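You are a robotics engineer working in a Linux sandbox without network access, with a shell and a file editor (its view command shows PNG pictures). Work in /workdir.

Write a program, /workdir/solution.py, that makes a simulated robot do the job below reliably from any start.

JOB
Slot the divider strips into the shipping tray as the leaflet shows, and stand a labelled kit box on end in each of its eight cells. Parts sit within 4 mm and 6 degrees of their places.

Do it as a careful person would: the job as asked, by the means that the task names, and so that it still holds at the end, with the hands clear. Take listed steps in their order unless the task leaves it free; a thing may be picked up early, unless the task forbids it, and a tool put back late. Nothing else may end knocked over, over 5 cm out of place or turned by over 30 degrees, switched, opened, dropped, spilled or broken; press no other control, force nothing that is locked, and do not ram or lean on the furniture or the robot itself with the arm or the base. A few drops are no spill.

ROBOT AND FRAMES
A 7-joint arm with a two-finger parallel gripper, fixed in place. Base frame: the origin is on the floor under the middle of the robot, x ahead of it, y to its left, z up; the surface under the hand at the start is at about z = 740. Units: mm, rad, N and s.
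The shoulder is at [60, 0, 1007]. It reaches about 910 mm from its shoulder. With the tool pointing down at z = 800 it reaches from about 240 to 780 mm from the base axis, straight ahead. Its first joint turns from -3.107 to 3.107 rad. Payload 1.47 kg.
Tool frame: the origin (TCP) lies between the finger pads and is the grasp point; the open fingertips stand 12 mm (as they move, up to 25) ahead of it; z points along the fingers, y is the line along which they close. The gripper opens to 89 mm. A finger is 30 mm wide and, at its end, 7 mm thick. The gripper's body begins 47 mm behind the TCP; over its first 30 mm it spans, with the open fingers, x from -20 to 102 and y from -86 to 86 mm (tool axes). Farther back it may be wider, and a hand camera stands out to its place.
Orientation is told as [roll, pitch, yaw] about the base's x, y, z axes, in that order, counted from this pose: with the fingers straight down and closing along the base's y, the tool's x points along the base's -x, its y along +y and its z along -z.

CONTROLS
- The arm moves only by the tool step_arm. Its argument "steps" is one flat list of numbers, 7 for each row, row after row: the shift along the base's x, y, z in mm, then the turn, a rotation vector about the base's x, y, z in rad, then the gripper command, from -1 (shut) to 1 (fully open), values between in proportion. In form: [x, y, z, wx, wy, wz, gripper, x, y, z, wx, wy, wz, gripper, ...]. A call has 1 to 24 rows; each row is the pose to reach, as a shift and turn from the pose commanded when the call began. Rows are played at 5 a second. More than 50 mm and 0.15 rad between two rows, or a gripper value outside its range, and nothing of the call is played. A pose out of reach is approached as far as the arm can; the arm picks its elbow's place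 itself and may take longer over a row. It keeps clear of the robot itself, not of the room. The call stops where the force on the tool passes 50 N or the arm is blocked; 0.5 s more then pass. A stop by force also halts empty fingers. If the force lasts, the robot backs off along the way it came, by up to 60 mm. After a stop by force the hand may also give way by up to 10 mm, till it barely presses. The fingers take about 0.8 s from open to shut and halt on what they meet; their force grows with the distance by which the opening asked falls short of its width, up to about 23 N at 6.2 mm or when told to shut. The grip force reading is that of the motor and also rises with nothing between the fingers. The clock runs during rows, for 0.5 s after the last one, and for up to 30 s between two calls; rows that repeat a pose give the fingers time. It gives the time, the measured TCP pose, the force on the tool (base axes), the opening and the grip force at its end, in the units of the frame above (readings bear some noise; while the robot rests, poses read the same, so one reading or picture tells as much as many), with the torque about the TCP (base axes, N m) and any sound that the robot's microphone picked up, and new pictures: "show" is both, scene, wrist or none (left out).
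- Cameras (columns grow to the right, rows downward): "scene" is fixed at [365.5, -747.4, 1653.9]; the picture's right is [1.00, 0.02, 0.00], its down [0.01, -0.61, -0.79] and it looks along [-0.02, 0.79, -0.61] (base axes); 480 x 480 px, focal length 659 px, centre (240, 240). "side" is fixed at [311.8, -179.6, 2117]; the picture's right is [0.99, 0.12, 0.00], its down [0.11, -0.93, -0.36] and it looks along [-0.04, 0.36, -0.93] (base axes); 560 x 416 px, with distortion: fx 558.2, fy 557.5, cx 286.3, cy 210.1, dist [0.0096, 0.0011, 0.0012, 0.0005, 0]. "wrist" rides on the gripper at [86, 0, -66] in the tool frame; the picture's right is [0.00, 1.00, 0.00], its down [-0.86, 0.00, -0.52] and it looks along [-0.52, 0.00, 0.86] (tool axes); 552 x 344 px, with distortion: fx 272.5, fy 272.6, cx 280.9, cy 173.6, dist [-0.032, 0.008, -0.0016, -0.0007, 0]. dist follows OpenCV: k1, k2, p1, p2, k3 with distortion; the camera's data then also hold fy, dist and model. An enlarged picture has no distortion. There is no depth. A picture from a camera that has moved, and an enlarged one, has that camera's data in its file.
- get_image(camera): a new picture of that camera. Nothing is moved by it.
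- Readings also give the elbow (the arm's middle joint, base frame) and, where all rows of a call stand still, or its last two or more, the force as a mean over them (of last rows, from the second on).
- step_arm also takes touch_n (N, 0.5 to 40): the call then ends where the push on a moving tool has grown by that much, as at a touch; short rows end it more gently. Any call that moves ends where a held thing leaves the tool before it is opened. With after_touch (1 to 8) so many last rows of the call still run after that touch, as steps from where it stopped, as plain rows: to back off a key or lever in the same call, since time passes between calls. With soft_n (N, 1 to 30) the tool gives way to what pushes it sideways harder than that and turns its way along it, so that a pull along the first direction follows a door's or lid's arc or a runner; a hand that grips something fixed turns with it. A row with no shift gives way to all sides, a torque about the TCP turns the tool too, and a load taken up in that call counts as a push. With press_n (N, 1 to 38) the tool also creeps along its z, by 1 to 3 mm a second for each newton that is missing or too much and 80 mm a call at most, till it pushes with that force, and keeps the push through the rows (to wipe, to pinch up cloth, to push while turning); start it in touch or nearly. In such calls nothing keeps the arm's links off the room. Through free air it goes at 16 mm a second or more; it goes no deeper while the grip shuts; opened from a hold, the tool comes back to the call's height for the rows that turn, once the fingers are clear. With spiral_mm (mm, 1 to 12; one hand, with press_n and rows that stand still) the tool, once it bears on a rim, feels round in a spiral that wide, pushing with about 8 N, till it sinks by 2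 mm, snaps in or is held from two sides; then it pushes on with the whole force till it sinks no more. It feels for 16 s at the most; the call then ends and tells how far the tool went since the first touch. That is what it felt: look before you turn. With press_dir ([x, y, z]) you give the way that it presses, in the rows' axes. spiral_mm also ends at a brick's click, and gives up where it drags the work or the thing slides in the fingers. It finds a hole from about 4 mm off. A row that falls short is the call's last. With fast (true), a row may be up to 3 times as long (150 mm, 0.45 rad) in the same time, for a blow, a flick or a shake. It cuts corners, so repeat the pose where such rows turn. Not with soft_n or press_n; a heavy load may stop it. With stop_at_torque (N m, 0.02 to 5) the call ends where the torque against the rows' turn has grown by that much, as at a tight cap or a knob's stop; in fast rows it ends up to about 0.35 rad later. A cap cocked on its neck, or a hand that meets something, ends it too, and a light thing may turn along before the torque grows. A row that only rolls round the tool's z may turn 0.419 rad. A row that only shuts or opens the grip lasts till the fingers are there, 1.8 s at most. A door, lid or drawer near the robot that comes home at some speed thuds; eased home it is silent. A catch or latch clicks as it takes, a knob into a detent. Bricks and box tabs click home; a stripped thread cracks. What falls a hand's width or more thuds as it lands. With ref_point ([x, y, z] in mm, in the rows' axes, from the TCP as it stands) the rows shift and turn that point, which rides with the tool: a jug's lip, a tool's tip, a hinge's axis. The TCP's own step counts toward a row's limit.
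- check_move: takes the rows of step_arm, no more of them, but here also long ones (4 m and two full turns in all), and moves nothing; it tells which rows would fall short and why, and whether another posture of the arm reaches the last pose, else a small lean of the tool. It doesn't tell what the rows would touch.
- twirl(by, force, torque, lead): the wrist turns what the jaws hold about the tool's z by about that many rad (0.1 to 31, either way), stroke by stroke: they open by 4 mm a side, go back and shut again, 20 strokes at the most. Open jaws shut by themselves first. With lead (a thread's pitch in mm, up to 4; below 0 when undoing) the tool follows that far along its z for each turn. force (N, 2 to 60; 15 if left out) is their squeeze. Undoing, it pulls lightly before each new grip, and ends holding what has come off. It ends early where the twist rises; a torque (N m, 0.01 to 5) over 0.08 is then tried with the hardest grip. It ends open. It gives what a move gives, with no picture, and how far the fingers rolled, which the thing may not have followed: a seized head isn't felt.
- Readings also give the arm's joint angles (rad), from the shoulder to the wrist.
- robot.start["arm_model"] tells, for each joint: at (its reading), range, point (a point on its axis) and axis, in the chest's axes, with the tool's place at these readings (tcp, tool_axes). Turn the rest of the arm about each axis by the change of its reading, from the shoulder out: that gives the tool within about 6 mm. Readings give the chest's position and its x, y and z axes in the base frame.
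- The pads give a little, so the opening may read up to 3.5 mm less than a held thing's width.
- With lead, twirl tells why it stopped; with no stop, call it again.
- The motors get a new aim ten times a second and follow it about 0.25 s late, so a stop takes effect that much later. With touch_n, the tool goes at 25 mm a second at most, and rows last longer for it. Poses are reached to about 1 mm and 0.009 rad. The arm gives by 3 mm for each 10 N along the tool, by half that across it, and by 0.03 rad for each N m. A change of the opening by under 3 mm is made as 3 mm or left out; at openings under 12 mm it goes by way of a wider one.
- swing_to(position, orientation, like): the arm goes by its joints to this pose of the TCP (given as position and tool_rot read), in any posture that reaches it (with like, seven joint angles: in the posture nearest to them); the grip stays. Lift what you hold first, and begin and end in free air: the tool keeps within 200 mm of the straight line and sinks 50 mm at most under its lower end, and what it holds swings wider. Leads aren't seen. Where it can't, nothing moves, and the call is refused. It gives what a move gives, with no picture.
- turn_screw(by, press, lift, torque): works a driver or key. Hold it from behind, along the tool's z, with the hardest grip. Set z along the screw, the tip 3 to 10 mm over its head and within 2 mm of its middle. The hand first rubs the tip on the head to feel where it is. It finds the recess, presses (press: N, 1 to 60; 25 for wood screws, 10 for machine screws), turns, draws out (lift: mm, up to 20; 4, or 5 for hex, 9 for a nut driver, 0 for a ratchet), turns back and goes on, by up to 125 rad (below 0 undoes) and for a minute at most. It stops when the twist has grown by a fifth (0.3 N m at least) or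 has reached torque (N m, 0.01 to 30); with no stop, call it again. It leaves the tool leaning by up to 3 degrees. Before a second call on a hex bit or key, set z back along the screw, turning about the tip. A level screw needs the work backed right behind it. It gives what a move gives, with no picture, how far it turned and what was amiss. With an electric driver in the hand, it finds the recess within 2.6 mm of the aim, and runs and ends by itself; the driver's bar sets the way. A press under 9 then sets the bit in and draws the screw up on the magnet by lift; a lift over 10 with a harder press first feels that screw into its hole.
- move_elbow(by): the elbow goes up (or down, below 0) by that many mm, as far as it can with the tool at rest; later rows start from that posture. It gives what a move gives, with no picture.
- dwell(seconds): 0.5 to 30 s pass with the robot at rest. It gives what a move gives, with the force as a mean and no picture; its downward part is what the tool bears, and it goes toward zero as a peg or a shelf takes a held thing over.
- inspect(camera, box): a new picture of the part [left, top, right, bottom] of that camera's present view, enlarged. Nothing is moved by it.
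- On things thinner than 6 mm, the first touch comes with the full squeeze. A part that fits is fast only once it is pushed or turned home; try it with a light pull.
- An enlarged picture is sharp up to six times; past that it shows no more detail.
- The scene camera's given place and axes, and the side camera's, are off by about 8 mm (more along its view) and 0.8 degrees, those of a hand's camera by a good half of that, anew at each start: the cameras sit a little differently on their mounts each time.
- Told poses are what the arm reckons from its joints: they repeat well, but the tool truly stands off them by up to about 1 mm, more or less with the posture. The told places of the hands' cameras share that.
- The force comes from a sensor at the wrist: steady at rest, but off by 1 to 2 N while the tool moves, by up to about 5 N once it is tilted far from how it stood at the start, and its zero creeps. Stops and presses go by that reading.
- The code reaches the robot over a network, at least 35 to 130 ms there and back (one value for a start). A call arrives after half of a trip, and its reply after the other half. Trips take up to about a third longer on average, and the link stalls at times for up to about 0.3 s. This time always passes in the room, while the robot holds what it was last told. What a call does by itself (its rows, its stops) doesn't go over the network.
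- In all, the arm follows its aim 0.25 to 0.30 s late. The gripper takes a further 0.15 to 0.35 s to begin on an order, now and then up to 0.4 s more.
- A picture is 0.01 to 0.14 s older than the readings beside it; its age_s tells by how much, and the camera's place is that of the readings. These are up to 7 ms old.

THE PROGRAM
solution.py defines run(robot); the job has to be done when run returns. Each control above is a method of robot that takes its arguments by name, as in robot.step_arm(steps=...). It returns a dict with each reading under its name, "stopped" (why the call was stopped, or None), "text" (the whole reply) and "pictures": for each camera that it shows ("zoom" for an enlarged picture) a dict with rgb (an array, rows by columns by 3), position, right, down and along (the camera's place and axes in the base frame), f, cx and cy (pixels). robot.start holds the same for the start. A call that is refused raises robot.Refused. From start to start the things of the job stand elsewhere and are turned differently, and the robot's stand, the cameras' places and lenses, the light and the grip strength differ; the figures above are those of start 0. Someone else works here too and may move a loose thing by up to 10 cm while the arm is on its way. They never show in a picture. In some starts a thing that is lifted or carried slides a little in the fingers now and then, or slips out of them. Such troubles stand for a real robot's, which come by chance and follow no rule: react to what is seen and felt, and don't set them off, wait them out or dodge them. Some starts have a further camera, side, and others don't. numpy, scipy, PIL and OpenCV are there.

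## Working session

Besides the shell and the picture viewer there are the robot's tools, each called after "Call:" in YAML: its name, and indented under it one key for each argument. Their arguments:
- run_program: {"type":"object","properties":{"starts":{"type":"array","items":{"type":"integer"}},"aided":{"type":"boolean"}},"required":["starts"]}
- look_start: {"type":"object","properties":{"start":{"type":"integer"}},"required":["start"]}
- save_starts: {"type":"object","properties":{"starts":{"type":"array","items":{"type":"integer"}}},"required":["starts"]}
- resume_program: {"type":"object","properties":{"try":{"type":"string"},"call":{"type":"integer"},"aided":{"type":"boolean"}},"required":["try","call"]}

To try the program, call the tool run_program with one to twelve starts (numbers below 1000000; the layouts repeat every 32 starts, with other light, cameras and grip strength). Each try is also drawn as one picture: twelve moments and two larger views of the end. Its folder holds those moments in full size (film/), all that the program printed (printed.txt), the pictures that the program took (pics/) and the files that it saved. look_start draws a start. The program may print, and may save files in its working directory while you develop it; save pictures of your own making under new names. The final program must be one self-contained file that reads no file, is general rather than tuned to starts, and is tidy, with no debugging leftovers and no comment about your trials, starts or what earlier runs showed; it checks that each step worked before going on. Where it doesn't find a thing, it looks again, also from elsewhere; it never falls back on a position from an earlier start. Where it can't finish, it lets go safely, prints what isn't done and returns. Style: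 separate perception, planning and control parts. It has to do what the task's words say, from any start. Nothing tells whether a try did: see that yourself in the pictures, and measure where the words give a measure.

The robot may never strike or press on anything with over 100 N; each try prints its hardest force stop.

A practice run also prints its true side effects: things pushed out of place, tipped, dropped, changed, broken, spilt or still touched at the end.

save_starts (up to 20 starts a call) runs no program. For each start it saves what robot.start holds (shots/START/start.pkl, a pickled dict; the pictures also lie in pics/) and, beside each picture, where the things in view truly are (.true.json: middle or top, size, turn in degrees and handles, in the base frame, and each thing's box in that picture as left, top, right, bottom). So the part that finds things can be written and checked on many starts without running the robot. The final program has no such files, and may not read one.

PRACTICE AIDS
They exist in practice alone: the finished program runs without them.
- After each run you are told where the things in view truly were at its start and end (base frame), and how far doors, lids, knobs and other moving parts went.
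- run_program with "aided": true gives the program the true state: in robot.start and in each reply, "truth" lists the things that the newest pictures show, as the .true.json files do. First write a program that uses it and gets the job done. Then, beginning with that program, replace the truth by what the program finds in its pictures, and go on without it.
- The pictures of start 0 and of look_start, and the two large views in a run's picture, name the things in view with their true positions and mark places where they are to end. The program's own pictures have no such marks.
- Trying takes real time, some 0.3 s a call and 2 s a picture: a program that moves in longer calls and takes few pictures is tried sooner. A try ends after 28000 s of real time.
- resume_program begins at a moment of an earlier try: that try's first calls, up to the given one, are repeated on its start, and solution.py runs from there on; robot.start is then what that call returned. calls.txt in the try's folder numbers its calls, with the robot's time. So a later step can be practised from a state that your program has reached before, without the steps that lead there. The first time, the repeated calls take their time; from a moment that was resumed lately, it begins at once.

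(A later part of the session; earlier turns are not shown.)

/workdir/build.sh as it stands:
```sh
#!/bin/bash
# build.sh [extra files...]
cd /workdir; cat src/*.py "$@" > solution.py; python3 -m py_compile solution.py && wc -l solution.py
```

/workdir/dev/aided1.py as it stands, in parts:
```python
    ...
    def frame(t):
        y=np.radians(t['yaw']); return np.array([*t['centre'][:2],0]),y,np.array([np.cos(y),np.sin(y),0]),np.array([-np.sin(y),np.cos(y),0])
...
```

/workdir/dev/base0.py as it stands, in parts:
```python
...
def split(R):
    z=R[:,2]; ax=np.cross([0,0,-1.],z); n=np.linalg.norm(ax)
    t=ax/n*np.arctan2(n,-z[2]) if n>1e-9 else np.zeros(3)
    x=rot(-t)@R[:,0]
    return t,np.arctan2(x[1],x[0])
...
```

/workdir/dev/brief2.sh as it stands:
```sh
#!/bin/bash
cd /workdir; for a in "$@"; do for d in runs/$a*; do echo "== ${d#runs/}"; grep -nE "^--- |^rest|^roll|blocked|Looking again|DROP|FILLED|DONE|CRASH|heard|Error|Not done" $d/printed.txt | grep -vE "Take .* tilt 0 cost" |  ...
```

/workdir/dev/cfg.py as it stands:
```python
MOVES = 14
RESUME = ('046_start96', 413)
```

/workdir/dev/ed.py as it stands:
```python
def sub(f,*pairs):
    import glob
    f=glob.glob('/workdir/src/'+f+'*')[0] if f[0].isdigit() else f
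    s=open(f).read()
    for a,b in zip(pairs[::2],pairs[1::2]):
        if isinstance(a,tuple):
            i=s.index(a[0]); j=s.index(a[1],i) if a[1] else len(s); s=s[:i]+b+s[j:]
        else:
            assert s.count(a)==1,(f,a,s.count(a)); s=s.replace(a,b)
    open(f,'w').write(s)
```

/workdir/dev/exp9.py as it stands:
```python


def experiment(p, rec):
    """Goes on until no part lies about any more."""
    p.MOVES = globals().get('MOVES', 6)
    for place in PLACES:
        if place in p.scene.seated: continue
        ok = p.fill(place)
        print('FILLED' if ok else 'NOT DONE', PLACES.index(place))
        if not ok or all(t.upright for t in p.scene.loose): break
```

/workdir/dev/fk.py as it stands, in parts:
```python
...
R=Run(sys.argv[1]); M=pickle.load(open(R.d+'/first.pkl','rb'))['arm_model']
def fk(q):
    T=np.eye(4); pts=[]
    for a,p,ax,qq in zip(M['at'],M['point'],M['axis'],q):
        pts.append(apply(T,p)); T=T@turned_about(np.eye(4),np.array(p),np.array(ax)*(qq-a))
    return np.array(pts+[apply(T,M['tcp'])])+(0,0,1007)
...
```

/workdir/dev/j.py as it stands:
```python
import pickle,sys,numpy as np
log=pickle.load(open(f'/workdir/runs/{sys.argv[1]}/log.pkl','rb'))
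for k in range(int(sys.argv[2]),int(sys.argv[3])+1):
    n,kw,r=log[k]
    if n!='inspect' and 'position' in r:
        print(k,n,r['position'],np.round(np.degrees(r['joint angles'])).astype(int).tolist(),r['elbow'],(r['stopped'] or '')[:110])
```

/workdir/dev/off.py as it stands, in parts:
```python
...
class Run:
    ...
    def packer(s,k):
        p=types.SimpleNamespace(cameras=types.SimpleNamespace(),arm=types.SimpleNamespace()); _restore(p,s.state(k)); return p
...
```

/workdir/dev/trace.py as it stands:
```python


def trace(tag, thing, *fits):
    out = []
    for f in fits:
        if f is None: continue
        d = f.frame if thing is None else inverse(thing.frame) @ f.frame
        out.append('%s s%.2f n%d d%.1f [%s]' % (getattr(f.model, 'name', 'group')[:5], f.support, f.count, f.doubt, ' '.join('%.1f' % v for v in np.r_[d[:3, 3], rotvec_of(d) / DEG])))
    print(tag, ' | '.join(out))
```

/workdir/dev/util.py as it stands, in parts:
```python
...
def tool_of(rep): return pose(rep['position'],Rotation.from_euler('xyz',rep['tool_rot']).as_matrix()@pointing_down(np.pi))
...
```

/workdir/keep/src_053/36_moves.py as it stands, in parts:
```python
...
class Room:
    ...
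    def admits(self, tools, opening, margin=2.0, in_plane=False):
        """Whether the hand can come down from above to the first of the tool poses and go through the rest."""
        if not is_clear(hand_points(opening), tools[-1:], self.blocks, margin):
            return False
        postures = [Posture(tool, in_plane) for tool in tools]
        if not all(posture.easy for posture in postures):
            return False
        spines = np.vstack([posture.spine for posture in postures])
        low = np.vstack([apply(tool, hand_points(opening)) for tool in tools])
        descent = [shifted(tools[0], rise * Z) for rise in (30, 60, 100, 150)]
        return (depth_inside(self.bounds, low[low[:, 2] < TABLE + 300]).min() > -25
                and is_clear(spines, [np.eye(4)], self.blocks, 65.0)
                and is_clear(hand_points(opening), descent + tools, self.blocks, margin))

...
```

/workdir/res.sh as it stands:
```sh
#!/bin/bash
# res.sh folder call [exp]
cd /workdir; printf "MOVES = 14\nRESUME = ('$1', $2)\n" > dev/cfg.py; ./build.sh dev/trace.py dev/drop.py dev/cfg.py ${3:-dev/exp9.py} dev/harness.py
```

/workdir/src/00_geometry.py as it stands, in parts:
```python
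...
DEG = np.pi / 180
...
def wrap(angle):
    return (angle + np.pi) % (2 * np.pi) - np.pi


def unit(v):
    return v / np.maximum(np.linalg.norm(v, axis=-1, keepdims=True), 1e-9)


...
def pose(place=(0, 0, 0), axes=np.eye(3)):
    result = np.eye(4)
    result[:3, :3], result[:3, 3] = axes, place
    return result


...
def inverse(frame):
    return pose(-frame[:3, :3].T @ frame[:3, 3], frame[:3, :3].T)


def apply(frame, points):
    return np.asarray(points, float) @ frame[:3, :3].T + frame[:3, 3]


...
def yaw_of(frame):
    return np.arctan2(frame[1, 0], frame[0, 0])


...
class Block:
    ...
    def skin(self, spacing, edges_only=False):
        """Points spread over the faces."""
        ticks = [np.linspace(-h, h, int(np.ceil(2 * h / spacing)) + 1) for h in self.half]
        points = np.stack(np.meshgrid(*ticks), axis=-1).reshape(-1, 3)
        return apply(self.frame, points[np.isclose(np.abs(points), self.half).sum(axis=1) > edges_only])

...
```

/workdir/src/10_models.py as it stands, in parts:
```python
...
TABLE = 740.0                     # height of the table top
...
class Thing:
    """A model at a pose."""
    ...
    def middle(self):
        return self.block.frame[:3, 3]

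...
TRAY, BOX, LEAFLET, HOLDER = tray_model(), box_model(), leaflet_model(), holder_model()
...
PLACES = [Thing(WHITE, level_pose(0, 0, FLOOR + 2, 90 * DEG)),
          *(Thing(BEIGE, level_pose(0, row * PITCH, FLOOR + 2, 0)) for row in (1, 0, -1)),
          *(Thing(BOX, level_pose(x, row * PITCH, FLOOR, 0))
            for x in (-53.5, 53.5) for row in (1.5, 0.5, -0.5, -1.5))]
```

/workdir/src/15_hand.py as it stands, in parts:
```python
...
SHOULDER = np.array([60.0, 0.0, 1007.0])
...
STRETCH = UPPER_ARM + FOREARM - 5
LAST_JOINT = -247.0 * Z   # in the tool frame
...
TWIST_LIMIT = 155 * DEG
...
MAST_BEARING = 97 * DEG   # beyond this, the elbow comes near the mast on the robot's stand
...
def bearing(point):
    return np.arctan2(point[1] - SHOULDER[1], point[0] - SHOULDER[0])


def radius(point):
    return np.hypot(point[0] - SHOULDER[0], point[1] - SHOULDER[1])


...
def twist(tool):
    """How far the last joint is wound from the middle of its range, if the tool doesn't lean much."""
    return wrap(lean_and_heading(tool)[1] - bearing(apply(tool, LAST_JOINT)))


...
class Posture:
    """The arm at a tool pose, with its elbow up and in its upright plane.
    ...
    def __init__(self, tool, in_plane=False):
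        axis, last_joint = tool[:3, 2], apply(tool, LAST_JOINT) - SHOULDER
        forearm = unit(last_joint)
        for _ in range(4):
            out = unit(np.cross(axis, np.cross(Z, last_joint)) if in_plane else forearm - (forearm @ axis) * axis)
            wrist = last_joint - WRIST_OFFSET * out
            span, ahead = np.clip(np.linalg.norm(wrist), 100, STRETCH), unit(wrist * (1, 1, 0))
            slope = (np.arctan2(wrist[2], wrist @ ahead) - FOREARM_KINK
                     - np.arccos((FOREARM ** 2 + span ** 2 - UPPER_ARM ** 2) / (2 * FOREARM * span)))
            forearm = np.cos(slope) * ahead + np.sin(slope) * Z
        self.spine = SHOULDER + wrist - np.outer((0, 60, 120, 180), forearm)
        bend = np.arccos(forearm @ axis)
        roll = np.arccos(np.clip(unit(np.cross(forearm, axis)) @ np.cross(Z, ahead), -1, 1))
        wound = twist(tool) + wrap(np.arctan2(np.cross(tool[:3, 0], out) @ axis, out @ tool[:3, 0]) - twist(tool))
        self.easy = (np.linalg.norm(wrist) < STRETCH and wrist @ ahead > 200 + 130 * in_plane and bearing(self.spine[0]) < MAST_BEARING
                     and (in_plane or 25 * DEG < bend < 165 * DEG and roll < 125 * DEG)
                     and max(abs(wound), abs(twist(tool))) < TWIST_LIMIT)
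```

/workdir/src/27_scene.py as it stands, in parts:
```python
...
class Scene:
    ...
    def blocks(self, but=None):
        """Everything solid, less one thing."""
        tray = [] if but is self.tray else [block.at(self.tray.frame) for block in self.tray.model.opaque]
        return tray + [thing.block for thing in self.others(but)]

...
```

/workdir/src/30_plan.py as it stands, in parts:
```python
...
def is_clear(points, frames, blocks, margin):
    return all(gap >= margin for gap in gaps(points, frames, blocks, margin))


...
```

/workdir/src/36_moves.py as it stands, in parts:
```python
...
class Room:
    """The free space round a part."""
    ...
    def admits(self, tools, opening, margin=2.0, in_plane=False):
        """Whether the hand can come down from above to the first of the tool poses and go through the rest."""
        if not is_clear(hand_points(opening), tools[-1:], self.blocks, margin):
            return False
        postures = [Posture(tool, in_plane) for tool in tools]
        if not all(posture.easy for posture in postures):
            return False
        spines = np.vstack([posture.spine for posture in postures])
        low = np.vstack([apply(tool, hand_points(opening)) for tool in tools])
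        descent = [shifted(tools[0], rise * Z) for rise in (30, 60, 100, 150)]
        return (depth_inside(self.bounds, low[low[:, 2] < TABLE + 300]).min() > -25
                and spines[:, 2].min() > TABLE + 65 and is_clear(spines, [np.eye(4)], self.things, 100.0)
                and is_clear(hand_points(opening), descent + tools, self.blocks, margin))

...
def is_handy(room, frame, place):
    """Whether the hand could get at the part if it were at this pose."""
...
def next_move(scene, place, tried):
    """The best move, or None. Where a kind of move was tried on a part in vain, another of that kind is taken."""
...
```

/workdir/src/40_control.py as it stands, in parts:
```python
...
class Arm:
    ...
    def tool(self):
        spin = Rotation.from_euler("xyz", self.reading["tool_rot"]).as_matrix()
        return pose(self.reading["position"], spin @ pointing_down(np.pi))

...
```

View /workdir/viz/a.png

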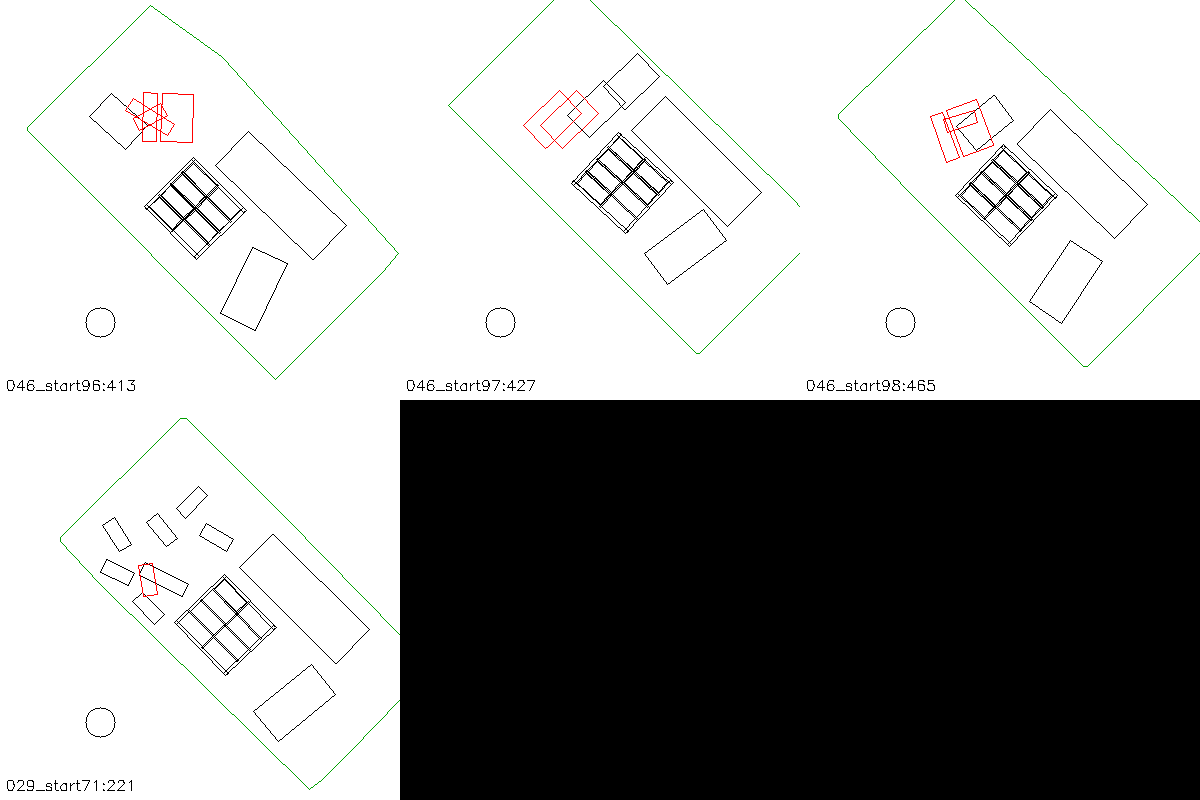

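```bash
cd /workdir && cat dev/fk.py dev/off.py | head -70; ls runs/053_start96/film | head -20
```

```text
exec(open('/workdir/dev/off.py').read())
R=Run(sys.argv[1]); M=pickle.load(open(R.d+'/first.pkl','rb'))['arm_model']
def fk(q):
    T=np.eye(4); pts=[]
    for a,p,ax,qq in zip(M['at'],M['point'],M['axis'],q):
        pts.append(apply(T,p)); T=T@turned_about(np.eye(4),np.array(p),np.array(ax)*(qq-a))
    return np.array(pts+[apply(T,M['tcp'])])+(0,0,1007)
for k in range(int(sys.argv[2]),int(sys.argv[3])+1):
    n,kw,r=R.log[k]
    if n!='inspect' and 'position' in r:
        P=fk(r['joint angles']); T=tool_of(r); sc=R.packer(k).scene; B=[b for b in sc.blocks() if np.linalg.norm(b.frame[:2,3]-T[:2,3])>100]
        print(k,T[:3,3].round(),round(lean_of(T)/DEG),np.round(np.degrees(r['joint angles'])).astype(int),'wrist',P[5].round(),'model',Posture(T).spine[0].round(),'gap',round(clearance([P[5]],[np.eye(4)],B,300)))
exec(open('/workdir/dev/util.py').read())
import types, time
_h=open('/workdir/dev/harness.py').read(); exec(_h[:_h.index('class _Rec')])
class Run:
    def __init__(s,d):
        s.d=d='/workdir/runs/'+d; s.log=pickle.load(open(d+'/log.pkl','rb'))
        files=sorted(glob.glob(d+'/pics/*zoom.png'),key=lambda f:int(os.path.basename(f).split('_')[0]))
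        s.shots=[k for k,(n,kw,r) in enumerate(s.log) if n=='inspect' and not r.get('earlier')]
        s.files=dict(zip(s.shots[::-1],files[::-1]))
    def state(s,k):
        return next(r['state'] for n,kw,r in s.log[k:] if r.get('state'))
    def packer(s,k):
        p=types.SimpleNamespace(cameras=types.SimpleNamespace(),arm=types.SimpleNamespace()); _restore(p,s.state(k)); return p
    def reading(s,k): return [r for n,kw,r in s.log[:k+1] if n!='inspect' and 'position' in r][-1]
    def view(s,k):
        st=s.state(len(s.log)-1); n,kw,r=s.log[k]; last=s.reading(k); tool=tool_of(last)
        pic=dict(r['pictures']['zoom'],rgb=np.array(Image.open(s.files[k]).convert('RGB')))
        if kw['camera']=='wrist': v=View(pic,st['mount'],[b.grown(.5).at(tool) for b in finger_blocks(last['opening']+2)])
        else:
            v=View(pic,np.eye(4),[b.at(tool) for b in finger_blocks(last['opening'])+body_blocks(last['opening'])]+arm_blocks(tool,last['elbow']))
            v.mount=inverse(v.told)@st['offset']@v.told
        v.call,v.truth,v.cam=k,r.get('truth',[]),kw['camera']; return v
    def views(s,a,b=10**6): return [s.view(k) for k in s.shots if a<=k<=b]
def show(ims,cols=2,out='/workdir/viz/a.png',scale=1):
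    h=max(i.shape[0] for i in ims); w=max(i.shape[1] for i in ims); rows=-(-len(ims)//cols)
    M=np.zeros((rows*h,cols*w,3),np.uint8)
    for k,i in enumerate(ims): M[k//cols*h:k//cols*h+i.shape[0],k%cols*w:k%cols*w+i.shape[1]]=i
    Image.fromarray(cv2.resize(M,None,fx=scale,fy=scale,interpolation=cv2.INTER_AREA)).save(out)
00_700s.png
01_738s.png
02_781s.png
03_825s.png
04_882s.png
05_928s.png
06_1042s.png
07_1098s.png
08_1158s.png
09_1225s.png
10_1291s.png
11_1328s.png
```

```bash
cd /workdir && cat > dev/t16.py <<'EOF'
import sys
a=sys.argv[:]; sys.argv=[a[0],a[1],'1','0']
exec(open('/workdir/dev/fk.py').read())
for k in map(int,a[2:]):
    r=R.log[k][2]; P=fk(r['joint angles']); T=tool_of(r); sc=R.packer(k).scene
    lj=apply(T,LAST_JOINT); out=unit(lj-P[5]); side=np.cross(out,T[:3,2]); fo=unit(P[5]-P[4]) if np.linalg.norm(P[5]-P[4])>5 else unit(Posture(T).spine[0]-Posture(T).spine[1])
    F=pose(P[5],np.c_[fo,side,np.cross(fo,side)])
    print(k,'forearm',fo.round(2),'side',side.round(2))
    pts=np.vstack([b.skin(6.) for b in sc.blocks() if np.linalg.norm(b.frame[:2,3]-T[:2,3])>100]); q=apply(inverse(F),pts)
    for x in range(-240,61,30):
        m=q[abs(q[:,0]-x)<15]
        if len(m): j=np.argmin(np.hypot(m[:,1],m[:,2])); print('  ',x,m[j].round(),round(np.hypot(*m[j,1:])))
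EOF
python3 dev/t16.py 053_start96 674 704; grep -l "forearm on" runs/*/printed.txt
```

```text
674 forearm [ 0.4   0.76 -0.52] side [-0.4   0.56  0.72]
   -240 [-226. -452.   17.] 453
   -210 [-196. -440.   27.] 441
   -180 [-165. -122. -101.] 158
   -150 [-136. -107.  -96.] 144
   -120 [-105. -103.  -75.] 127
   -90 [-76. -91. -66.] 112
   -60 [-45. -87. -45.] 98
   -30 [-18. -75. -37.] 84
   0 [ -8. -74. -30.] 80
   30 [  17. -109.  -55.] 122
   60 [ 75. -77. 113.] 137
704 forearm [ 0.4   0.76 -0.51] side [-0.39  0.59  0.7 ]
   -240 [-229. -456.   23.] 457
   -210 [-195. -157.  -77.] 174
   -180 [-165. -125.  -90.] 154
   -150 [-136. -113.  -81.] 139
   -120 [-105.  -92.  -80.] 122
   -90 [-75. -91. -56.] 107
   -60 [-46. -79. -46.] 91
   -30 [-17. -74. -27.] 78
   0 [-13. -78. -30.] 83
   30 [  17. -120.  -62.] 135
   60 [ 73. -87.  78.] 117
runs/046_start96/printed.txt
runs/053_start96/printed.txt
```

View /workdir/runs/053_start96/film/11_1328s.png

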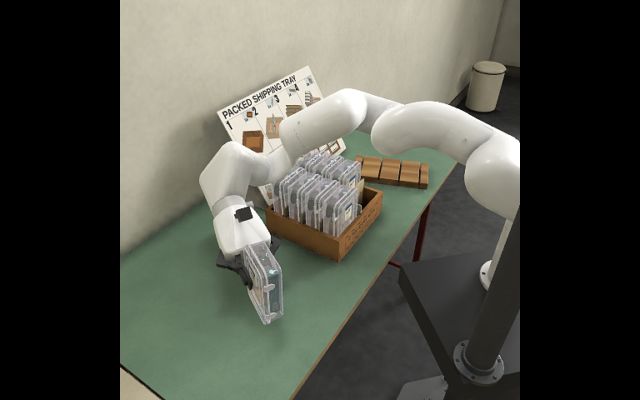

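```bash
cd /workdir && cat > /tmp/e.py <<'EOF'
exec(open('/workdir/dev/ed.py').read())
sub('36', """                and spines[:, 2].min() > TABLE + 65 and is_clear(spines, [np.eye(4)], self.things, 100.0)
""","""                and is_clear(spines, [np.eye(4)], self.blocks, 65.0)
""")
sub('15', ("        self.spine = ", None), '''        # Points along the forearm's middle; it bulges to one side at the wrist.
        spine = SHOULDER + wrist - np.outer((0, 60, 120, 180), forearm)
        self.spine = np.vstack([spine, spine[:2] + 36 * np.cross(axis, out)])
        bend = np.arccos(forearm @ axis)
        roll = np.arccos(np.clip(unit(np.cross(forearm, axis)) @ np.cross(Z, ahead), -1, 1))
        wound = twist(tool) + wrap(np.arctan2(np.cross(tool[:3, 0], out) @ axis, out @ tool[:3, 0]) - twist(tool))
        self.easy = (np.linalg.norm(wrist) < STRETCH and wrist @ ahead > 200 + 130 * in_plane
                     and bearing(spine[0]) < MAST_BEARING
                     and (in_plane or 25 * DEG < bend < 165 * DEG and roll < 125 * DEG)
                     and max(abs(wound), abs(twist(tool))) < TWIST_LIMIT)


''')
EOF
python3 /tmp/e.py && ./build.sh dev/trace.py && python3 dev/t13.py 046_start96:413 046_start97:427 046_start98:465 2>&1 | tail -5; ./res.sh 046_start96 413
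```

```text
2265 solution.py
046_start96:413 S48 R T1>0 T15>75 T0| 10s
046_start97:427 S90 S50 S83 S50 S189 S90 S50 FAIL 124s
046_start98:465 S49 R T15>75 T0| 12s
2376 solution.py
```

Call:
resume_program:
  try: "046_start96"
  call: 413
  aided: true

```text
start 96: the program ran to its end; ended at 1135 s after 199 calls; force stops 0; side effects: none; picture: runs/054_start96/film.png
truly, at the start (base frame, mm): shipping tray middle [355.0, 355.0, 775.0], turned -45.0 degrees; white divider strip middle [497.0, 24.0, 789.0], turned -26.0 degrees; beige divider strip middle [523.0, 78.0, 789.0], turned -26.0 degrees; beige divider strip middle [549.0, 132.0, 789.0], turned -26.0 degrees; beige divider strip middle [575.0, 186.0, 789.0], turned -26.0 degrees; labelled kit box middle [132.0, 364.0, 815.0], turned -38.0 degrees; labelled kit box middle [184.0, 471.0, 815.0], turned -47.0 degrees; labelled kit box middle [233.0, 534.0, 815.0], turned -44.0 degrees; labelled kit box middle [325.0, 629.0, 815.0], turned -72.0 degrees; labelled kit box middle [13.0, 532.0, 815.0], turned -51.0 degrees; labelled kit box middle [53.0, 587.0, 815.0], turned -47.0 degrees; labelled kit box middle [125.0, 631.0, 815.0], turned -59.0 degrees; labelled kit box middle [210.0, 713.0, 815.0], turned -64.0 degrees; leaflet middle [637.0, 411.0, 873.0], turned -44.0 degrees; strip holder middle [536.0, 105.0, 751.0], turned -26.0 degrees
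truly, at the end (base frame, mm): shipping tray middle [355.0, 355.0, 775.0], turned -45.0 degrees; white divider strip middle [355.0, 355.0, 791.0], turned 45.0 degrees; beige divider strip middle [319.0, 320.0, 791.0], turned 135.0 degrees; beige divider strip middle [355.0, 355.0, 791.0], turned 135.0 degrees; beige divider strip middle [390.0, 390.0, 791.0], turned 135.0 degrees; labelled kit box middle [445.0, 370.0, 820.0], turned -45.0 degrees; labelled kit box middle [335.0, 410.0, 820.0], turned -44.0 degrees; labelled kit box middle [371.0, 446.0, 820.0], turned -45.0 degrees; labelled kit box middle [264.0, 340.0, 820.0], turned -45.0 degrees; labelled kit box middle [340.0, 265.0, 820.0], turned -45.0 degrees; labelled kit box middle [410.0, 335.0, 820.0], turned -45.0 degrees; labelled kit box middle [300.0, 375.0, 820.0], turned -45.0 degrees; labelled kit box middle [373.0, 300.0, 820.0], turned -45.0 degrees; strip holder middle [536.0, 105.0, 751.0], turned -26.0 degrees; leaflet middle [637.0, 411.0, 873.0], turned -44.0 degrees
```

```bash
cd /workdir && dev/brief2.sh 054; grep -E "^---" runs/054*/printed.txt
```

```text
== 054_start96
24:--- place 11 Slide [117.69 624.47 760.9 ] tilt 90 
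62:--- place 11 Slide [ 67.1  618.53 761.07] tilt 90 
99:--- place 11 Roll [ 69.62 492.65 761.38] tilt 90 
108:roll 24 drift [-0.26  3.69 -7.25] joints [ 89.  23.  -5. 117.  13.  44. -34.] 
110:roll 45 drift [-0.76  3.32 -5.69] joints [ 74.  32.   0. 100.  25.  67. -49.] 
112:roll 66 drift [-0.04  2.61 -3.53] joints [ 63.  49.   4.  78.  31.  90. -53.] 
114:roll 79 drift [ 0.49  1.8  -1.9 ] joints [ 58.  64.   8.  58.  34. 106. -50.] 
116:Looking again: the arm stopped in row 4: the held thing left the tool; the commanded pose is now the measured one.
144:--- place 11 Take [149.03 521.98 789.63] tilt 90 cost 46 open 64.0 depth None lean 15 
150:rest [248.98 622.74 740.  ] tilt 0 lean 75 
193:FILLED 11
--- place 11 Slide [117.69 624.47 760.9 ] tilt 90 
--- place 11 Slide [ 67.1  618.53 761.07] tilt 90 
--- place 11 Roll [ 69.62 492.65 761.38] tilt 90 
--- place 11 Take [149.03 521.98 789.63] tilt 90 cost 46 open 64.0 depth None lean 15 
--- place 11 Take [248.93 622.33 815.  ] tilt 0 cost 0 open 58.0 depth None lean 0 
```

```bash
cd /workdir && ./build.sh dev/trace.py >/dev/null && cat > dev/t17.py <<'EOF'
exec(open('/workdir/dev/off.py').read())
d,_,k=sys.argv[1].partition(':'); R=Run(d); sc=R.packer(int(k)).scene
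place=[p for p in PLACES if p not in sc.seated][0]
print([(t.middle.round(),round(yaw_of(t.frame[:,2:])/DEG)) for t in sc.loose], sc.tray.middle)
tried=[]
for _ in range(int(sys.argv[2])):
    t0=time.time(); m=next_move(sc,place,tried)
    if not isinstance(m,Slide): print(type(m)); break
    part=m.part; tried.append((type(m),part.frame)); a=part.middle.round()
    part.frame=m.path[-1]@inverse(m.path[0])@part.frame
    room=Room(sc,part)
    print(a,'->',part.middle.round(),'yaw',round(yaw_of(part.frame[:,2:])/DEG),'bearing',round(bearing(part.middle)/DEG),'r',round(radius(part.middle)),'handy',is_handy(room,part.frame,place),'%.0fs'%(time.time()-t0))
EOF
python3 dev/t17.py 046_start97:427 5; grep -E "^---|^roll" runs/050*/printed.txt
```

```text
[(array([358., 662., 782.]), 44), (array([468., 747., 762.]), 44)] [439.28 432.91 774.87]
[358. 662. 782.] -> [274. 629. 782.] yaw 44 bearing 71 r 665 handy False 9s
[274. 629. 782.] -> [224. 630. 782.] yaw 44 bearing 75 r 651 handy False 11s
[468. 747. 762.] -> [384. 714. 762.] yaw 86 bearing 66 r 784 handy False 26s
[224. 630. 782.] -> [174. 631. 782.] yaw 44 bearing 80 r 641 handy False 11s
[384. 714. 762.] -> [298. 545. 762.] yaw 46 bearing 66 r 595 handy False 27s
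--- place 10 Slide [354.87 657.73 780.93] tilt 73 
--- place 10 Slide [341.34 648.88 760.63] tilt 91 
--- place 10 Slide [313.44 619.55 761.49] tilt 90 
--- place 10 Roll [287.3  588.62 761.4 ] tilt 90 
roll 24 drift [ 2.28  2.13 -4.83] joints [ 90.  40. -21.  93.   8.  45. -27.] 
roll 45 drift [ 2.68  2.37 -4.08] joints [101.  37. -24. 101. -23.  38.   3.] 
roll 66 drift [ 1.63  2.39 -2.78] joints [109.  40. -24. 102. -51.  47.  33.] 
roll 76 drift [ 1.54  2.15 -1.05] joints [104.  42. -12. 100. -65.  61.  45.] 
--- place 10 Take [210.27 583.09 789.01] tilt 90 cost 46 open 64.0 depth None lean 15 
--- place 10 Take [210.84 633.35 815.  ] tilt 0 cost 0 open 58.0 depth None lean 0 
```

```bash
cd /workdir && ./res.sh 046_start97 427
```

```text
2376 solution.py
```

Call:
resume_program:
  try: "046_start97"
  call: 427
  aided: true

```text
start 97: the program ran to its end; ended at 1338 s after 250 calls; force stops 0; side effects: none; picture: runs/055_start97/film.png
truly, at the start (base frame, mm): shipping tray middle [438.0, 432.0, 775.0], turned -43.0 degrees; white divider strip middle [562.0, 180.0, 789.0], turned -53.0 degrees; beige divider strip middle [610.0, 216.0, 789.0], turned -53.0 degrees; beige divider strip middle [658.0, 252.0, 789.0], turned -53.0 degrees; beige divider strip middle [706.0, 288.0, 789.0], turned -53.0 degrees; labelled kit box middle [190.0, 453.0, 815.0], turned -32.0 degrees; labelled kit box middle [237.0, 540.0, 815.0], turned -37.0 degrees; labelled kit box middle [290.0, 606.0, 815.0], turned -35.0 degrees; labelled kit box middle [390.0, 672.0, 815.0], turned -47.0 degrees; labelled kit box middle [74.0, 579.0, 815.0], turned 43.0 degrees; labelled kit box middle [119.0, 665.0, 815.0], turned -47.0 degrees;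 labelled kit box middle [188.0, 685.0, 815.0], turned -50.0 degrees; labelled kit box middle [246.0, 739.0, 815.0], turned -66.0 degrees
truly, at the end (base frame, mm): shipping tray middle [439.0, 433.0, 775.0], turned -43.0 degrees; white divider strip middle [439.0, 433.0, 791.0], turned 47.0 degrees; beige divider strip middle [439.0, 432.0, 791.0], turned 137.0 degrees; beige divider strip middle [473.0, 469.0, 791.0], turned 138.0 degrees; beige divider strip middle [405.0, 396.0, 791.0], turned -43.0 degrees; labelled kit box middle [418.0, 485.0, 820.0], turned -43.0 degrees; labelled kit box middle [450.0, 524.0, 820.0], turned -43.0 degrees; labelled kit box middle [228.0, 618.0, 789.0], turned -2.0 degrees; labelled kit box middle [345.0, 801.0, 761.0], turned -46.0 degrees; labelled kit box middle [530.0, 452.0, 820.0], turned -43.0 degrees; labelled kit box middle [348.0, 414.0, 820.0], turned -44.0 degrees; labelled kit box middle [382.0, 450.0, 820.0], turned -42.0 degrees; labelled kit box middle [494.0, 415.0, 820.0], turned -42.0 degrees
```

```bash
cd /workdir && dev/brief2.sh 055; ./res.sh 046_start98 465
```

```text
== 055_start97
26:--- place 10 Slide [354.92 657.69 780.98] tilt 73 
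64:--- place 10 Slide [337.09 647.07 761.  ] tilt 90 
103:--- place 10 Slide [314.88 611.83 761.26] tilt 90 
143:--- place 10 Slide [287.37 577.78 761.44] tilt 90 
178:--- place 10 Slide [469.21 749.15 761.61] tilt 90 
216:--- place 10 Roll [304.8  612.76 761.3 ] tilt 90 
224:roll 24 drift [ 3.44  2.78 -6.15] joints [ 75.  45.  -3.  80.  -7.  52. -12.] 
226:roll 45 drift [ 4.35  3.02 -4.75] joints [ 92.  44. -15.  86. -25.  50.   9.] 
228:roll 66 drift [ 2.78  3.24 -2.7 ] joints [107.  50. -25.  85. -38.  56.  26.] 
231:roll 73 drift [ 3.39  3.08 -1.7 ] joints [104.  52. -17.  82. -50.  64.  34.] 
233:roll 81 drift [ 3.6   4.71 -1.53] joints [108.  56. -20.  80. -53.  68.  38.] 
236:  #663 t1326 [142.1, 621.4, 832.6] [1.115, 0.005, -1.602] [-0.5, 1.0, 0.0] 88.8 row 10: the arm was blocked (arm near the robot's
237:Looking again: the arm stopped in row 10: the arm was blocked (arm near the robot's body); the commanded pose is now the measured one.
239:  #665 t1327 [142.3, 621.3, 832.6] [1.115, 0.005, -1.602] [-0.3, 1.1, -0.2] 88.8 row 2: the arm was blocked (arm near the robot's 
240:Looking again: the arm stopped in row 2: the arm was blocked (arm near the robot's body); the commanded pose is now the measured one.
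242:  #667 t1329 [142.2, 621.3, 832.6] [1.115, 0.005, -1.602] [-0.4, 1.0, 0.0] 88.8 row 2: the arm was blocked (arm near the robot's 
243:Looking again: the arm stopped in row 2: the arm was blocked (arm near the robot's body); the commanded pose is now the measured one.
245:  #669 t1331 [142.1, 621.2, 832.7] [1.115, 0.007, -1.602] [-0.4, 1.0, 0.0] 88.8 row 2: the arm was blocked (arm near the robot's 
246:Looking again: the arm stopped in row 2: the arm was blocked (arm near the robot's body); the commanded pose is now the measured one.
248:  #671 t1332 [142.0, 621.1, 832.8] [1.115, 0.007, -1.602] [-0.5, 1.0, 0.0] 88.8 row 2: the arm was blocked (arm near the robot's 
249:Looking again: the arm stopped in row 2: the arm was blocked (arm near the robot's body); the commanded pose is now the measured one.
251:  #673 t1334 [142.0, 621.1, 832.7] [1.115, 0.005, -1.602] [-0.5, 1.0, 0.0] 88.8 row 2: the arm was blocked (arm near the robot's 
252:Looking again: the arm stopped in row 2: the arm was blocked (arm near the robot's body); the commanded pose is now the measured one.
254:  #675 t1336 [141.8, 620.9, 832.8] [1.115, 0.007, -1.602] [-0.3, 1.0, -0.1] 88.8 row 2: the arm was blocked (arm near the robot's 
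255:Looking again: the arm stopped in row 2: the arm was blocked (arm near the robot's body); the commanded pose is now the measured one.
257:  #677 t1338 [141.8, 620.9, 832.8] [1.115, 0.005, -1.602] [-0.5, 0.9, 0.0] 88.8 row 2: the arm was blocked (arm near the robot's 
258:Looking again: the arm stopped in row 2: the arm was blocked (arm near the robot's body); the commanded pose is now the measured one.
259:NOT DONE 10
2376 solution.py
```

Call:
resume_program:
  try: "046_start98"
  call: 465
  aided: true

```text
start 98: the program ran to its end; ended at 1583 s after 348 calls; force stops 0; side effects: none; picture: runs/056_start98/film.png
truly, at the start (base frame, mm): shipping tray middle [390.0, 395.0, 775.0], turned -43.0 degrees; white divider strip middle [525.0, 53.0, 789.0], turned -34.0 degrees; beige divider strip middle [558.0, 103.0, 789.0], turned -34.0 degrees; beige divider strip middle [591.0, 153.0, 789.0], turned -34.0 degrees; beige divider strip middle [624.0, 203.0, 789.0], turned -34.0 degrees; labelled kit box middle [151.0, 404.0, 815.0], turned -62.0 degrees; labelled kit box middle [190.0, 477.0, 815.0], turned -55.0 degrees; labelled kit box middle [244.0, 540.0, 815.0], turned -23.0 degrees; labelled kit box middle [328.0, 627.0, 815.0], turned -17.0 degrees; labelled kit box middle [42.0, 538.0, 815.0], turned -26.0 degrees; labelled kit box middle [101.0, 611.0, 815.0], turned -54.0 degrees; labelled kit box middle [160.0, 654.0, 815.0], turned -46.0 degrees; labelled kit box middle [267.0, 763.0, 815.0], turned -23.0 degrees
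truly, at the end (base frame, mm): shipping tray middle [390.0, 395.0, 775.0], turned -43.0 degrees; white divider strip middle [390.0, 395.0, 791.0], turned 46.0 degrees; beige divider strip middle [356.0, 358.0, 791.0], turned 137.0 degrees; beige divider strip middle [391.0, 395.0, 791.0], turned 137.0 degrees; beige divider strip middle [425.0, 431.0, 791.0], turned 137.0 degrees; labelled kit box middle [482.0, 412.0, 820.0], turned -43.0 degrees; labelled kit box middle [370.0, 451.0, 820.0], turned -43.0 degrees; labelled kit box middle [402.0, 487.0, 820.0], turned -43.0 degrees; labelled kit box middle [333.0, 411.0, 820.0], turned -43.0 degrees; labelled kit box middle [447.0, 376.0, 820.0], turned -43.0 degrees; labelled kit box middle [378.0, 305.0, 820.0], turned -43.0 degrees; labelled kit box middle [300.0, 377.0, 820.0], turned -44.0 degrees; labelled kit box middle [412.0, 339.0, 820.0], turned -43.0 degrees; strip holder middle [574.0, 128.0, 751.0], turned -34.0 degrees; leaflet middle [642.0, 477.0, 873.0], turned -44.0 degrees
```

```bash
cd /workdir && dev/brief2.sh 056
```

```text
== 056_start98
24:--- place 11 Slide [323.85 617.36 760.46] tilt 90 
58:--- place 11 Slide [306.77 603.69 760.72] tilt 90 
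92:--- place 11 Slide [290.49 609.98 760.75] tilt 90 
129:--- place 11 Slide [240.89 606.05 761.29] tilt 90 
166:--- place 11 Slide [288.84 587.01 760.83] tilt 90 
199:--- place 11 Roll [306.86 603.22 761.29] tilt 89 
207:roll 25 drift [ 2.57  1.96 -5.68] joints [74. 45. -3. 81. -8. 53. -3.] 
209:roll 45 drift [ 2.25  2.48 -5.01] joints [ 90.  46. -13.  81. -23.  56.  14.] 
211:roll 66 drift [ 2.68  2.04 -2.98] joints [103.  55. -21.  75. -35.  66.  28.] 
214:roll 80 drift [ 2.22  2.11 -1.63] joints [ 99.  62.  -9.  66. -54.  82.  37.] 
243:--- place 11 Take [231.64 633.42 788.82] tilt 90 cost 45 open 64.0 depth None lean 0 
251:rest [289.25 585.54 789.  ] tilt 90 lean 0 
259:--- place 11 Take [231.61 633.52 789.  ] tilt 90 cost 42 open 64.0 depth None lean 15 
268:rest [231.47 634.25 740.  ] tilt 0 lean 75 
324:FILLED 11
```

```bash
cd /workdir && sed -n '24,34p;58,68p;92,103p;129,140p;166,177p' runs/056*/printed.txt | cut -c1-120; ./build.sh dev/trace.py >/dev/null; cat > dev/t18.py <<'EOF'
"""planned against real outcome of slides"""
exec(open('/workdir/dev/off.py').read())
import re
R=Run(sys.argv[1]); L=open(R.d+'/printed.txt').read().split('\n')
ks=[(l,int(re.search(r'#(\d+)',L[i+1]).group(1))-1) for i,l in enumerate(L) if l.startswith('---') and ('Slide' in l or 'Roll' in l)]
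for l,k in ks:
    sc=R.packer(k).scene; place=[p for p in PLACES if p not in sc.seated][0]
    m=next_move(sc,place,[]); part=m.part
    s=f'{k} {type(m).__name__} at {part.middle.round()} yaw {yaw_of(part.frame[:,2:])/DEG:.0f}'
    if isinstance(m,Slide):
        room=Room(sc,part); f=m.path[-1]@inverse(m.path[0])@part.frame
        s+=f' -> {Thing(BOX,f).middle.round()} yaw {yaw_of(f[:,2:])/DEG:.0f} rows {len(m.path)} handy {is_handy(room,f,place)}'
    print(s)
EOF
python3 dev/t18.py 056_start98;python3 dev/t18.py 055_start97
```

```text
--- place 11 Slide [323.85 617.36 760.46] tilt 90 
  #494 t861 [323.5, 618.0, 904.2] [-0.002, 0.0, -1.971] [0.2, 0.2, 0.7] 88.5 
  #495 t863 [323.8, 617.0, 843.8] [-0.002, -0.002, -1.971] [0.4, 0.1, 0.5] 88.5 
  #496 t864 [323.8, 617.0, 843.8] [-0.002, -0.002, -1.979] [-0.1, 0.1, 1.0] 50.4 
  #497 t866 [324.1, 617.1, 813.6] [-0.002, -0.002, -1.97] [0.0, 0.3, 0.7] 50.4 
  #498 t868 [324.1, 617.8, 804.4] [-0.002, 0.0, -1.97] [0.2, -0.2, 1.1] 50.4 row 7: the force on the tool changed by as 
  #499 t870 [324.3, 618.2, 804.3] [0.0, 0.0, -1.972] [-0.4, -1.6, 4.9] 50.4 
  #500 t874 [297.3, 609.7, 804.2] [0.005, 0.004, -1.484] [0.6, 1.5, 4.9] 50.4 
  #501 t878 [278.4, 603.3, 804.0] [0.004, -0.005, -0.73] [1.7, 1.0, 5.2] 50.7 
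  #502 t880 [276.8, 603.2, 821.7] [0.0, 0.0, -0.728] [0.0, 0.3, 0.4] 50.4 
  #503 t881 [276.8, 603.2, 821.6] [0.0, -0.002, -0.728] [-0.1, 0.3, 0.4] 56.3 
--- place 11 Slide [306.77 603.69 760.72] tilt 90 
  #533 t960 [306.3, 603.5, 904.8] [-0.003, 0.002, -1.955] [-0.1, 0.2, 0.5] 88.8 
  #534 t962 [307.1, 604.5, 843.7] [0.002, -0.005, -1.963] [-0.2, 0.0, 0.9] 88.8 
  #535 t963 [307.1, 604.5, 843.7] [0.002, -0.005, -1.963] [-0.4, 0.1, 0.6] 50.1 
  #536 t965 [307.4, 603.3, 814.3] [-0.005, 0.001, -1.964] [-0.2, 0.0, 0.7] 50.1 
  #537 t967 [307.0, 603.5, 804.2] [-0.003, 0.002, -1.955] [-0.4, 0.3, 1.6] 50.1 row 7: the force on the tool changed by 
  #538 t968 [307.1, 603.8, 804.0] [0.0, 0.002, -1.956] [-1.3, -1.4, 5.9] 50.1 
  #539 t973 [279.1, 615.3, 804.3] [0.002, 0.004, -1.431] [0.4, 1.8, 4.6] 50.1 
  #540 t976 [263.7, 621.6, 804.0] [0.005, -0.002, -0.782] [1.2, 0.6, 4.8] 50.4 
  #541 t978 [262.2, 621.7, 821.5] [0.0, -0.004, -0.78] [0.0, 0.4, 0.4] 50.1 
  #542 t979 [262.3, 621.7, 821.5] [0.0, -0.004, -0.78] [-0.2, 0.3, 0.4] 56.0 
--- place 11 Slide [290.49 609.98 760.75] tilt 90 
  #572 t1062 [290.5, 610.9, 904.6] [0.003, 0.001, -1.939] [-0.2, 0.2, 0.4] 88.8 
  #573 t1064 [290.5, 609.4, 844.5] [-0.004, -0.004, -1.93] [-0.2, 0.2, 0.6] 88.8 
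  #574 t1065 [290.6, 609.4, 844.5] [-0.004, -0.004, -1.93] [-0.1, -0.2, 0.7] 50.1 
  #575 t1067 [290.5, 610.5, 814.3] [0.004, 0.002, -1.931] [-0.5, 0.0, 0.7] 50.1 
  #576 t1069 [290.8, 610.6, 804.3] [0.002, 0.0, -1.931] [-0.6, -0.7, 2.4] 50.1 row 8: the force on the tool changed by a
  #577 t1071 [290.8, 610.8, 804.2] [0.002, 0.002, -1.929] [-0.2, -0.8, 4.8] 50.1 
  #578 t1073 [241.7, 606.8, 804.3] [0.0, 0.005, -1.861] [0.9, -0.5, 4.7] 50.1 
  #579 t1075 [240.1, 605.8, 820.8] [-0.002, 0.004, -1.861] [-0.3, 0.0, 0.5] 50.1 
  #580 t1076 [240.1, 605.9, 820.9] [-0.002, 0.004, -1.861] [-0.4, -0.1, 0.3] 56.0 
  #581 t1078 [239.9, 605.7, 865.7] [-0.002, 0.004, -1.861] [-0.1, 0.0, 0.3] 56.0 
  #582 t1081 [240.1, 603.4, 1109.9] [-0.003, 0.045, -1.86] [-0.4, -0.1, 1.0] 88.8 
--- place 11 Slide [240.89 606.05 761.29] tilt 90 
  #611 t1161 [241.5, 606.3, 905.2] [0.0, 0.0, -1.86] [-0.5, 0.2, 0.4] 88.8 
  #612 t1163 [240.5, 605.6, 844.9] [-0.002, 0.0, -1.86] [0.1, -0.2, 0.5] 88.8 
  #613 t1164 [240.6, 605.6, 845.0] [-0.002, 0.0, -1.86] [0.1, -0.2, 0.6] 50.1 
  #614 t1166 [240.8, 605.5, 814.4] [-0.002, 0.0, -1.86] [-0.2, -0.2, 0.8] 50.1 
  #615 t1168 [240.6, 606.8, 804.4] [0.0, 0.0, -1.86] [-0.3, -0.1, 1.6] 50.1 row 8: the force on the tool changed by as m
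  #616 t1170 [240.8, 607.0, 804.3] [0.0, 0.001, -1.86] [-0.7, -0.3, 5.4] 50.1 
  #617 t1174 [275.2, 597.8, 804.2] [0.002, 0.003, -1.27] [-0.2, 0.1, 5.4] 50.1 
  #618 t1177 [285.8, 594.4, 804.3] [0.0, 0.0, -0.878] [-0.7, 1.2, 4.8] 50.1 
  #619 t1179 [287.1, 593.6, 821.3] [0.002, -0.003, -0.878] [-0.3, -0.2, 0.4] 50.1 
  #620 t1180 [287.2, 593.6, 821.3] [0.002, -0.003, -0.878] [-0.3, -0.2, 0.7] 56.0 
  #621 t1182 [287.4, 593.0, 866.7] [0.002, -0.003, -0.878] [-0.5, -0.1, 0.6] 56.0 
--- place 11 Slide [288.84 587.01 760.83] tilt 90 
  #650 t1259 [288.5, 587.6, 924.3] [0.002, -0.002, -1.946] [0.2, -0.2, 0.8] 88.8 
  #651 t1260 [288.9, 586.5, 844.4] [-0.004, 0.004, -1.946] [-0.3, -0.2, 0.8] 88.8 
  #652 t1262 [288.9, 586.5, 844.5] [-0.004, 0.004, -1.946] [-0.5, -0.1, 0.5] 50.1 
  #653 t1264 [288.9, 587.1, 813.9] [0.002, -0.002, -1.936] [-0.4, -0.2, 0.9] 50.1 
  #654 t1266 [289.2, 587.6, 804.5] [0.0, -0.002, -1.936] [-0.4, 0.0, 0.5] 50.1 row 7: the force on the tool changed by a
  #655 t1267 [289.5, 588.1, 804.4] [0.0, 0.0, -1.944] [0.3, -0.6, 5.0] 50.1 
  #656 t1269 [310.3, 620.0, 804.5] [0.0, 0.0, -1.946] [-1.0, -1.8, 5.4] 50.1 
  #657 t1271 [310.2, 620.2, 821.4] [0.0, 0.0, -1.944] [-0.3, 0.0, 0.4] 50.1 
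  #658 t1272 [310.3, 620.2, 821.3] [0.0, 0.0, -1.935] [-0.6, -0.3, 0.4] 56.0 
  #659 t1274 [309.8, 619.7, 867.1] [0.0, 0.0, -1.935] [-0.2, 0.0, 0.2] 56.0 
  #660 t1277 [307.9, 614.4, 1109.0] [0.004, 0.152, -1.937] [-0.3, -0.2, 0.6] 88.8 
493 Slide at [324. 617. 760.] yaw 39 -> [277. 604. 760.] yaw 110 rows 36 handy True
532 Slide at [307. 604. 761.] yaw 45 -> [262. 623. 761.] yaw 112 rows 34 handy True
571 Slide at [290. 610. 761.] yaw 49 -> [241. 606. 761.] yaw 49 rows 6 handy False
610 Slide at [241. 606. 761.] yaw 53 -> [288. 594. 761.] yaw 109 rows 29 handy True
649 Slide at [289. 587. 761.] yaw 80 -> [311. 621. 761.] yaw 80 rows 5 handy True
687 Roll at [307. 603. 761.] yaw 80
455 Slide at [355. 658. 781.] yaw 44 -> [271. 625. 781.] yaw 44 rows 11 handy False
493 Slide at [337. 647. 761.] yaw 45 -> [303. 613. 761.] yaw 88 rows 24 handy True
532 Slide at [315. 612. 761.] yaw 66 -> [280. 579. 761.] yaw 109 rows 23 handy True
572 Slide at [287. 578. 761.] yaw 87 -> [305. 614. 761.] yaw 88 rows 5 handy True
610 Slide at [469. 749. 762.] yaw 44 -> [346. 803. 762.] yaw 44 rows 16 handy False
648 Roll at [305. 613. 761.] yaw 88
```

```bash
cd /workdir && cat > /tmp/m.py <<'EOF'
import glob,pickle,numpy as np
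for f in sorted(glob.glob('/workdir/runs/*/log.pkl')):
    if "robot's" not in open(f[:-7]+'printed.txt').read(): continue
    log=pickle.load(open(f,'rb')); last=None
    for k,(n,kw,r) in enumerate(log):
        if not r.get('earlier') and r.get('stopped') and "robot's" in r['stopped']:
            q=np.degrees(r['joint angles']).round()
            if last is None or abs(q-last).max()>3: print(f[14:-8],k,n,q,r['position'],r['elbow'],r['stopped'][20:80])
            last=q
EOF
python3 /tmp/m.py | tail -20; python3 dev/j.py 055_start97 648 664
```

```text
008_start0 71 step_arm [106.  46.   1.  38. -18.  92.  98.] [-60.5, 665.4, 1058.7] [-10.0, 237.0, 1174.0] e arm was blocked (arm near the robot's body); the commanded
046_start98 549 step_arm [109.  46. -35.  91.  -6.  48.   3.] [238.7, 602.6, 809.1] [9.0, 237.9, 1178.0] e arm was blocked (arm near the robot's body); the commanded
046_start98 868 step_arm [111.  58. -35.  72. -18.  62.  16.] [226.2, 639.8, 824.1] [-7.0, 264.2, 1127.1] e arm was blocked (arm near the robot's body); the commanded
046_start98 874 step_arm [110.  55. -31.  71. -21.  66.  18.] [209.9, 642.0, 842.1] [-4.0, 259.9, 1137.0] e arm was blocked (arm near the robot's body); the commanded
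055_start97 663 step_arm [108.  54.  -9.  76. -55.  80.  39.] [142.1, 621.4, 832.6] [-14.1, 256.0, 1139.1] he arm was blocked (arm near the robot's body); the commande
649 step_arm [320.3, 612.6, 931.3] [65, 55, -9, 41, 21, 93, -29] [180.9, 241.1, 1133.1] 
650 step_arm [320.7, 612.3, 830.9] [68, 56, -11, 55, 24, 78, -35] [172.0, 248.1, 1129.0] 
652 swing_to [320.8, 612.0, 830.3] [58, 56, 7, 56, 8, 76, -28] [197.0, 234.8, 1129.0] 
653 step_arm [320.4, 612.4, 784.6] [58, 58, 8, 59, 9, 70, -29] [200.1, 238.0, 1117.0] 
654 step_arm [313.0, 612.5, 785.2] [59, 58, 8, 60, 8, 70, -28] [197.1, 239.0, 1120.9] 
655 step_arm [285.7, 616.2, 799.0] [75, 45, -3, 80, -7, 52, -12] [128.2, 234.9, 1176.1] 
656 step_arm [261.1, 617.2, 808.4] [92, 44, -15, 86, -25, 50, 9] [67.0, 239.8, 1182.0] 
657 step_arm [233.2, 618.2, 808.9] [107, 50, -25, 85, -38, 56, 26] [7.9, 251.0, 1158.2] 
658 move_elbow [233.1, 618.1, 808.9] [100, 48, -15, 84, -46, 60, 30] [30.0, 252.0, 1163.0] 
659 step_arm [225.1, 618.3, 807.2] [104, 52, -17, 82, -50, 64, 34] [12.1, 258.0, 1148.0] stopped in row 6: the held thing left the tool; the commanded pose is now the measured one
660 step_arm [216.4, 620.2, 803.3] [108, 56, -20, 80, -53, 68, 38] [-6.0, 264.0, 1128.9] 
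661 step_arm [191.2, 619.6, 808.3] [107, 55, -15, 79, -54, 72, 39] [-5.0, 261.0, 1134.0] 
662 step_arm [191.3, 619.5, 808.2] [107, 55, -15, 79, -54, 72, 39] [-5.0, 261.0, 1134.0] 
663 step_arm [142.1, 621.4, 832.6] [108, 54, -9, 76, -55, 80, 39] [-14.1, 256.0, 1139.1] stopped in row 10: the arm was blocked (arm near the robot's body); the commanded pose is now the measured one
664 step_arm [142.1, 621.4, 832.7] [108, 54, -9, 76, -55, 80, 39] [-14.1, 256.0, 1139.1] 
```

```bash
cd /workdir && python3 -c "
from PIL import Image
im=Image.open('runs/055_start97/film.png'); print(im.size); w,h=im.size; im.crop((0,int(h*0.55),w,h)).save('viz/a.png')"
```

```text
(1280, 1000)
```

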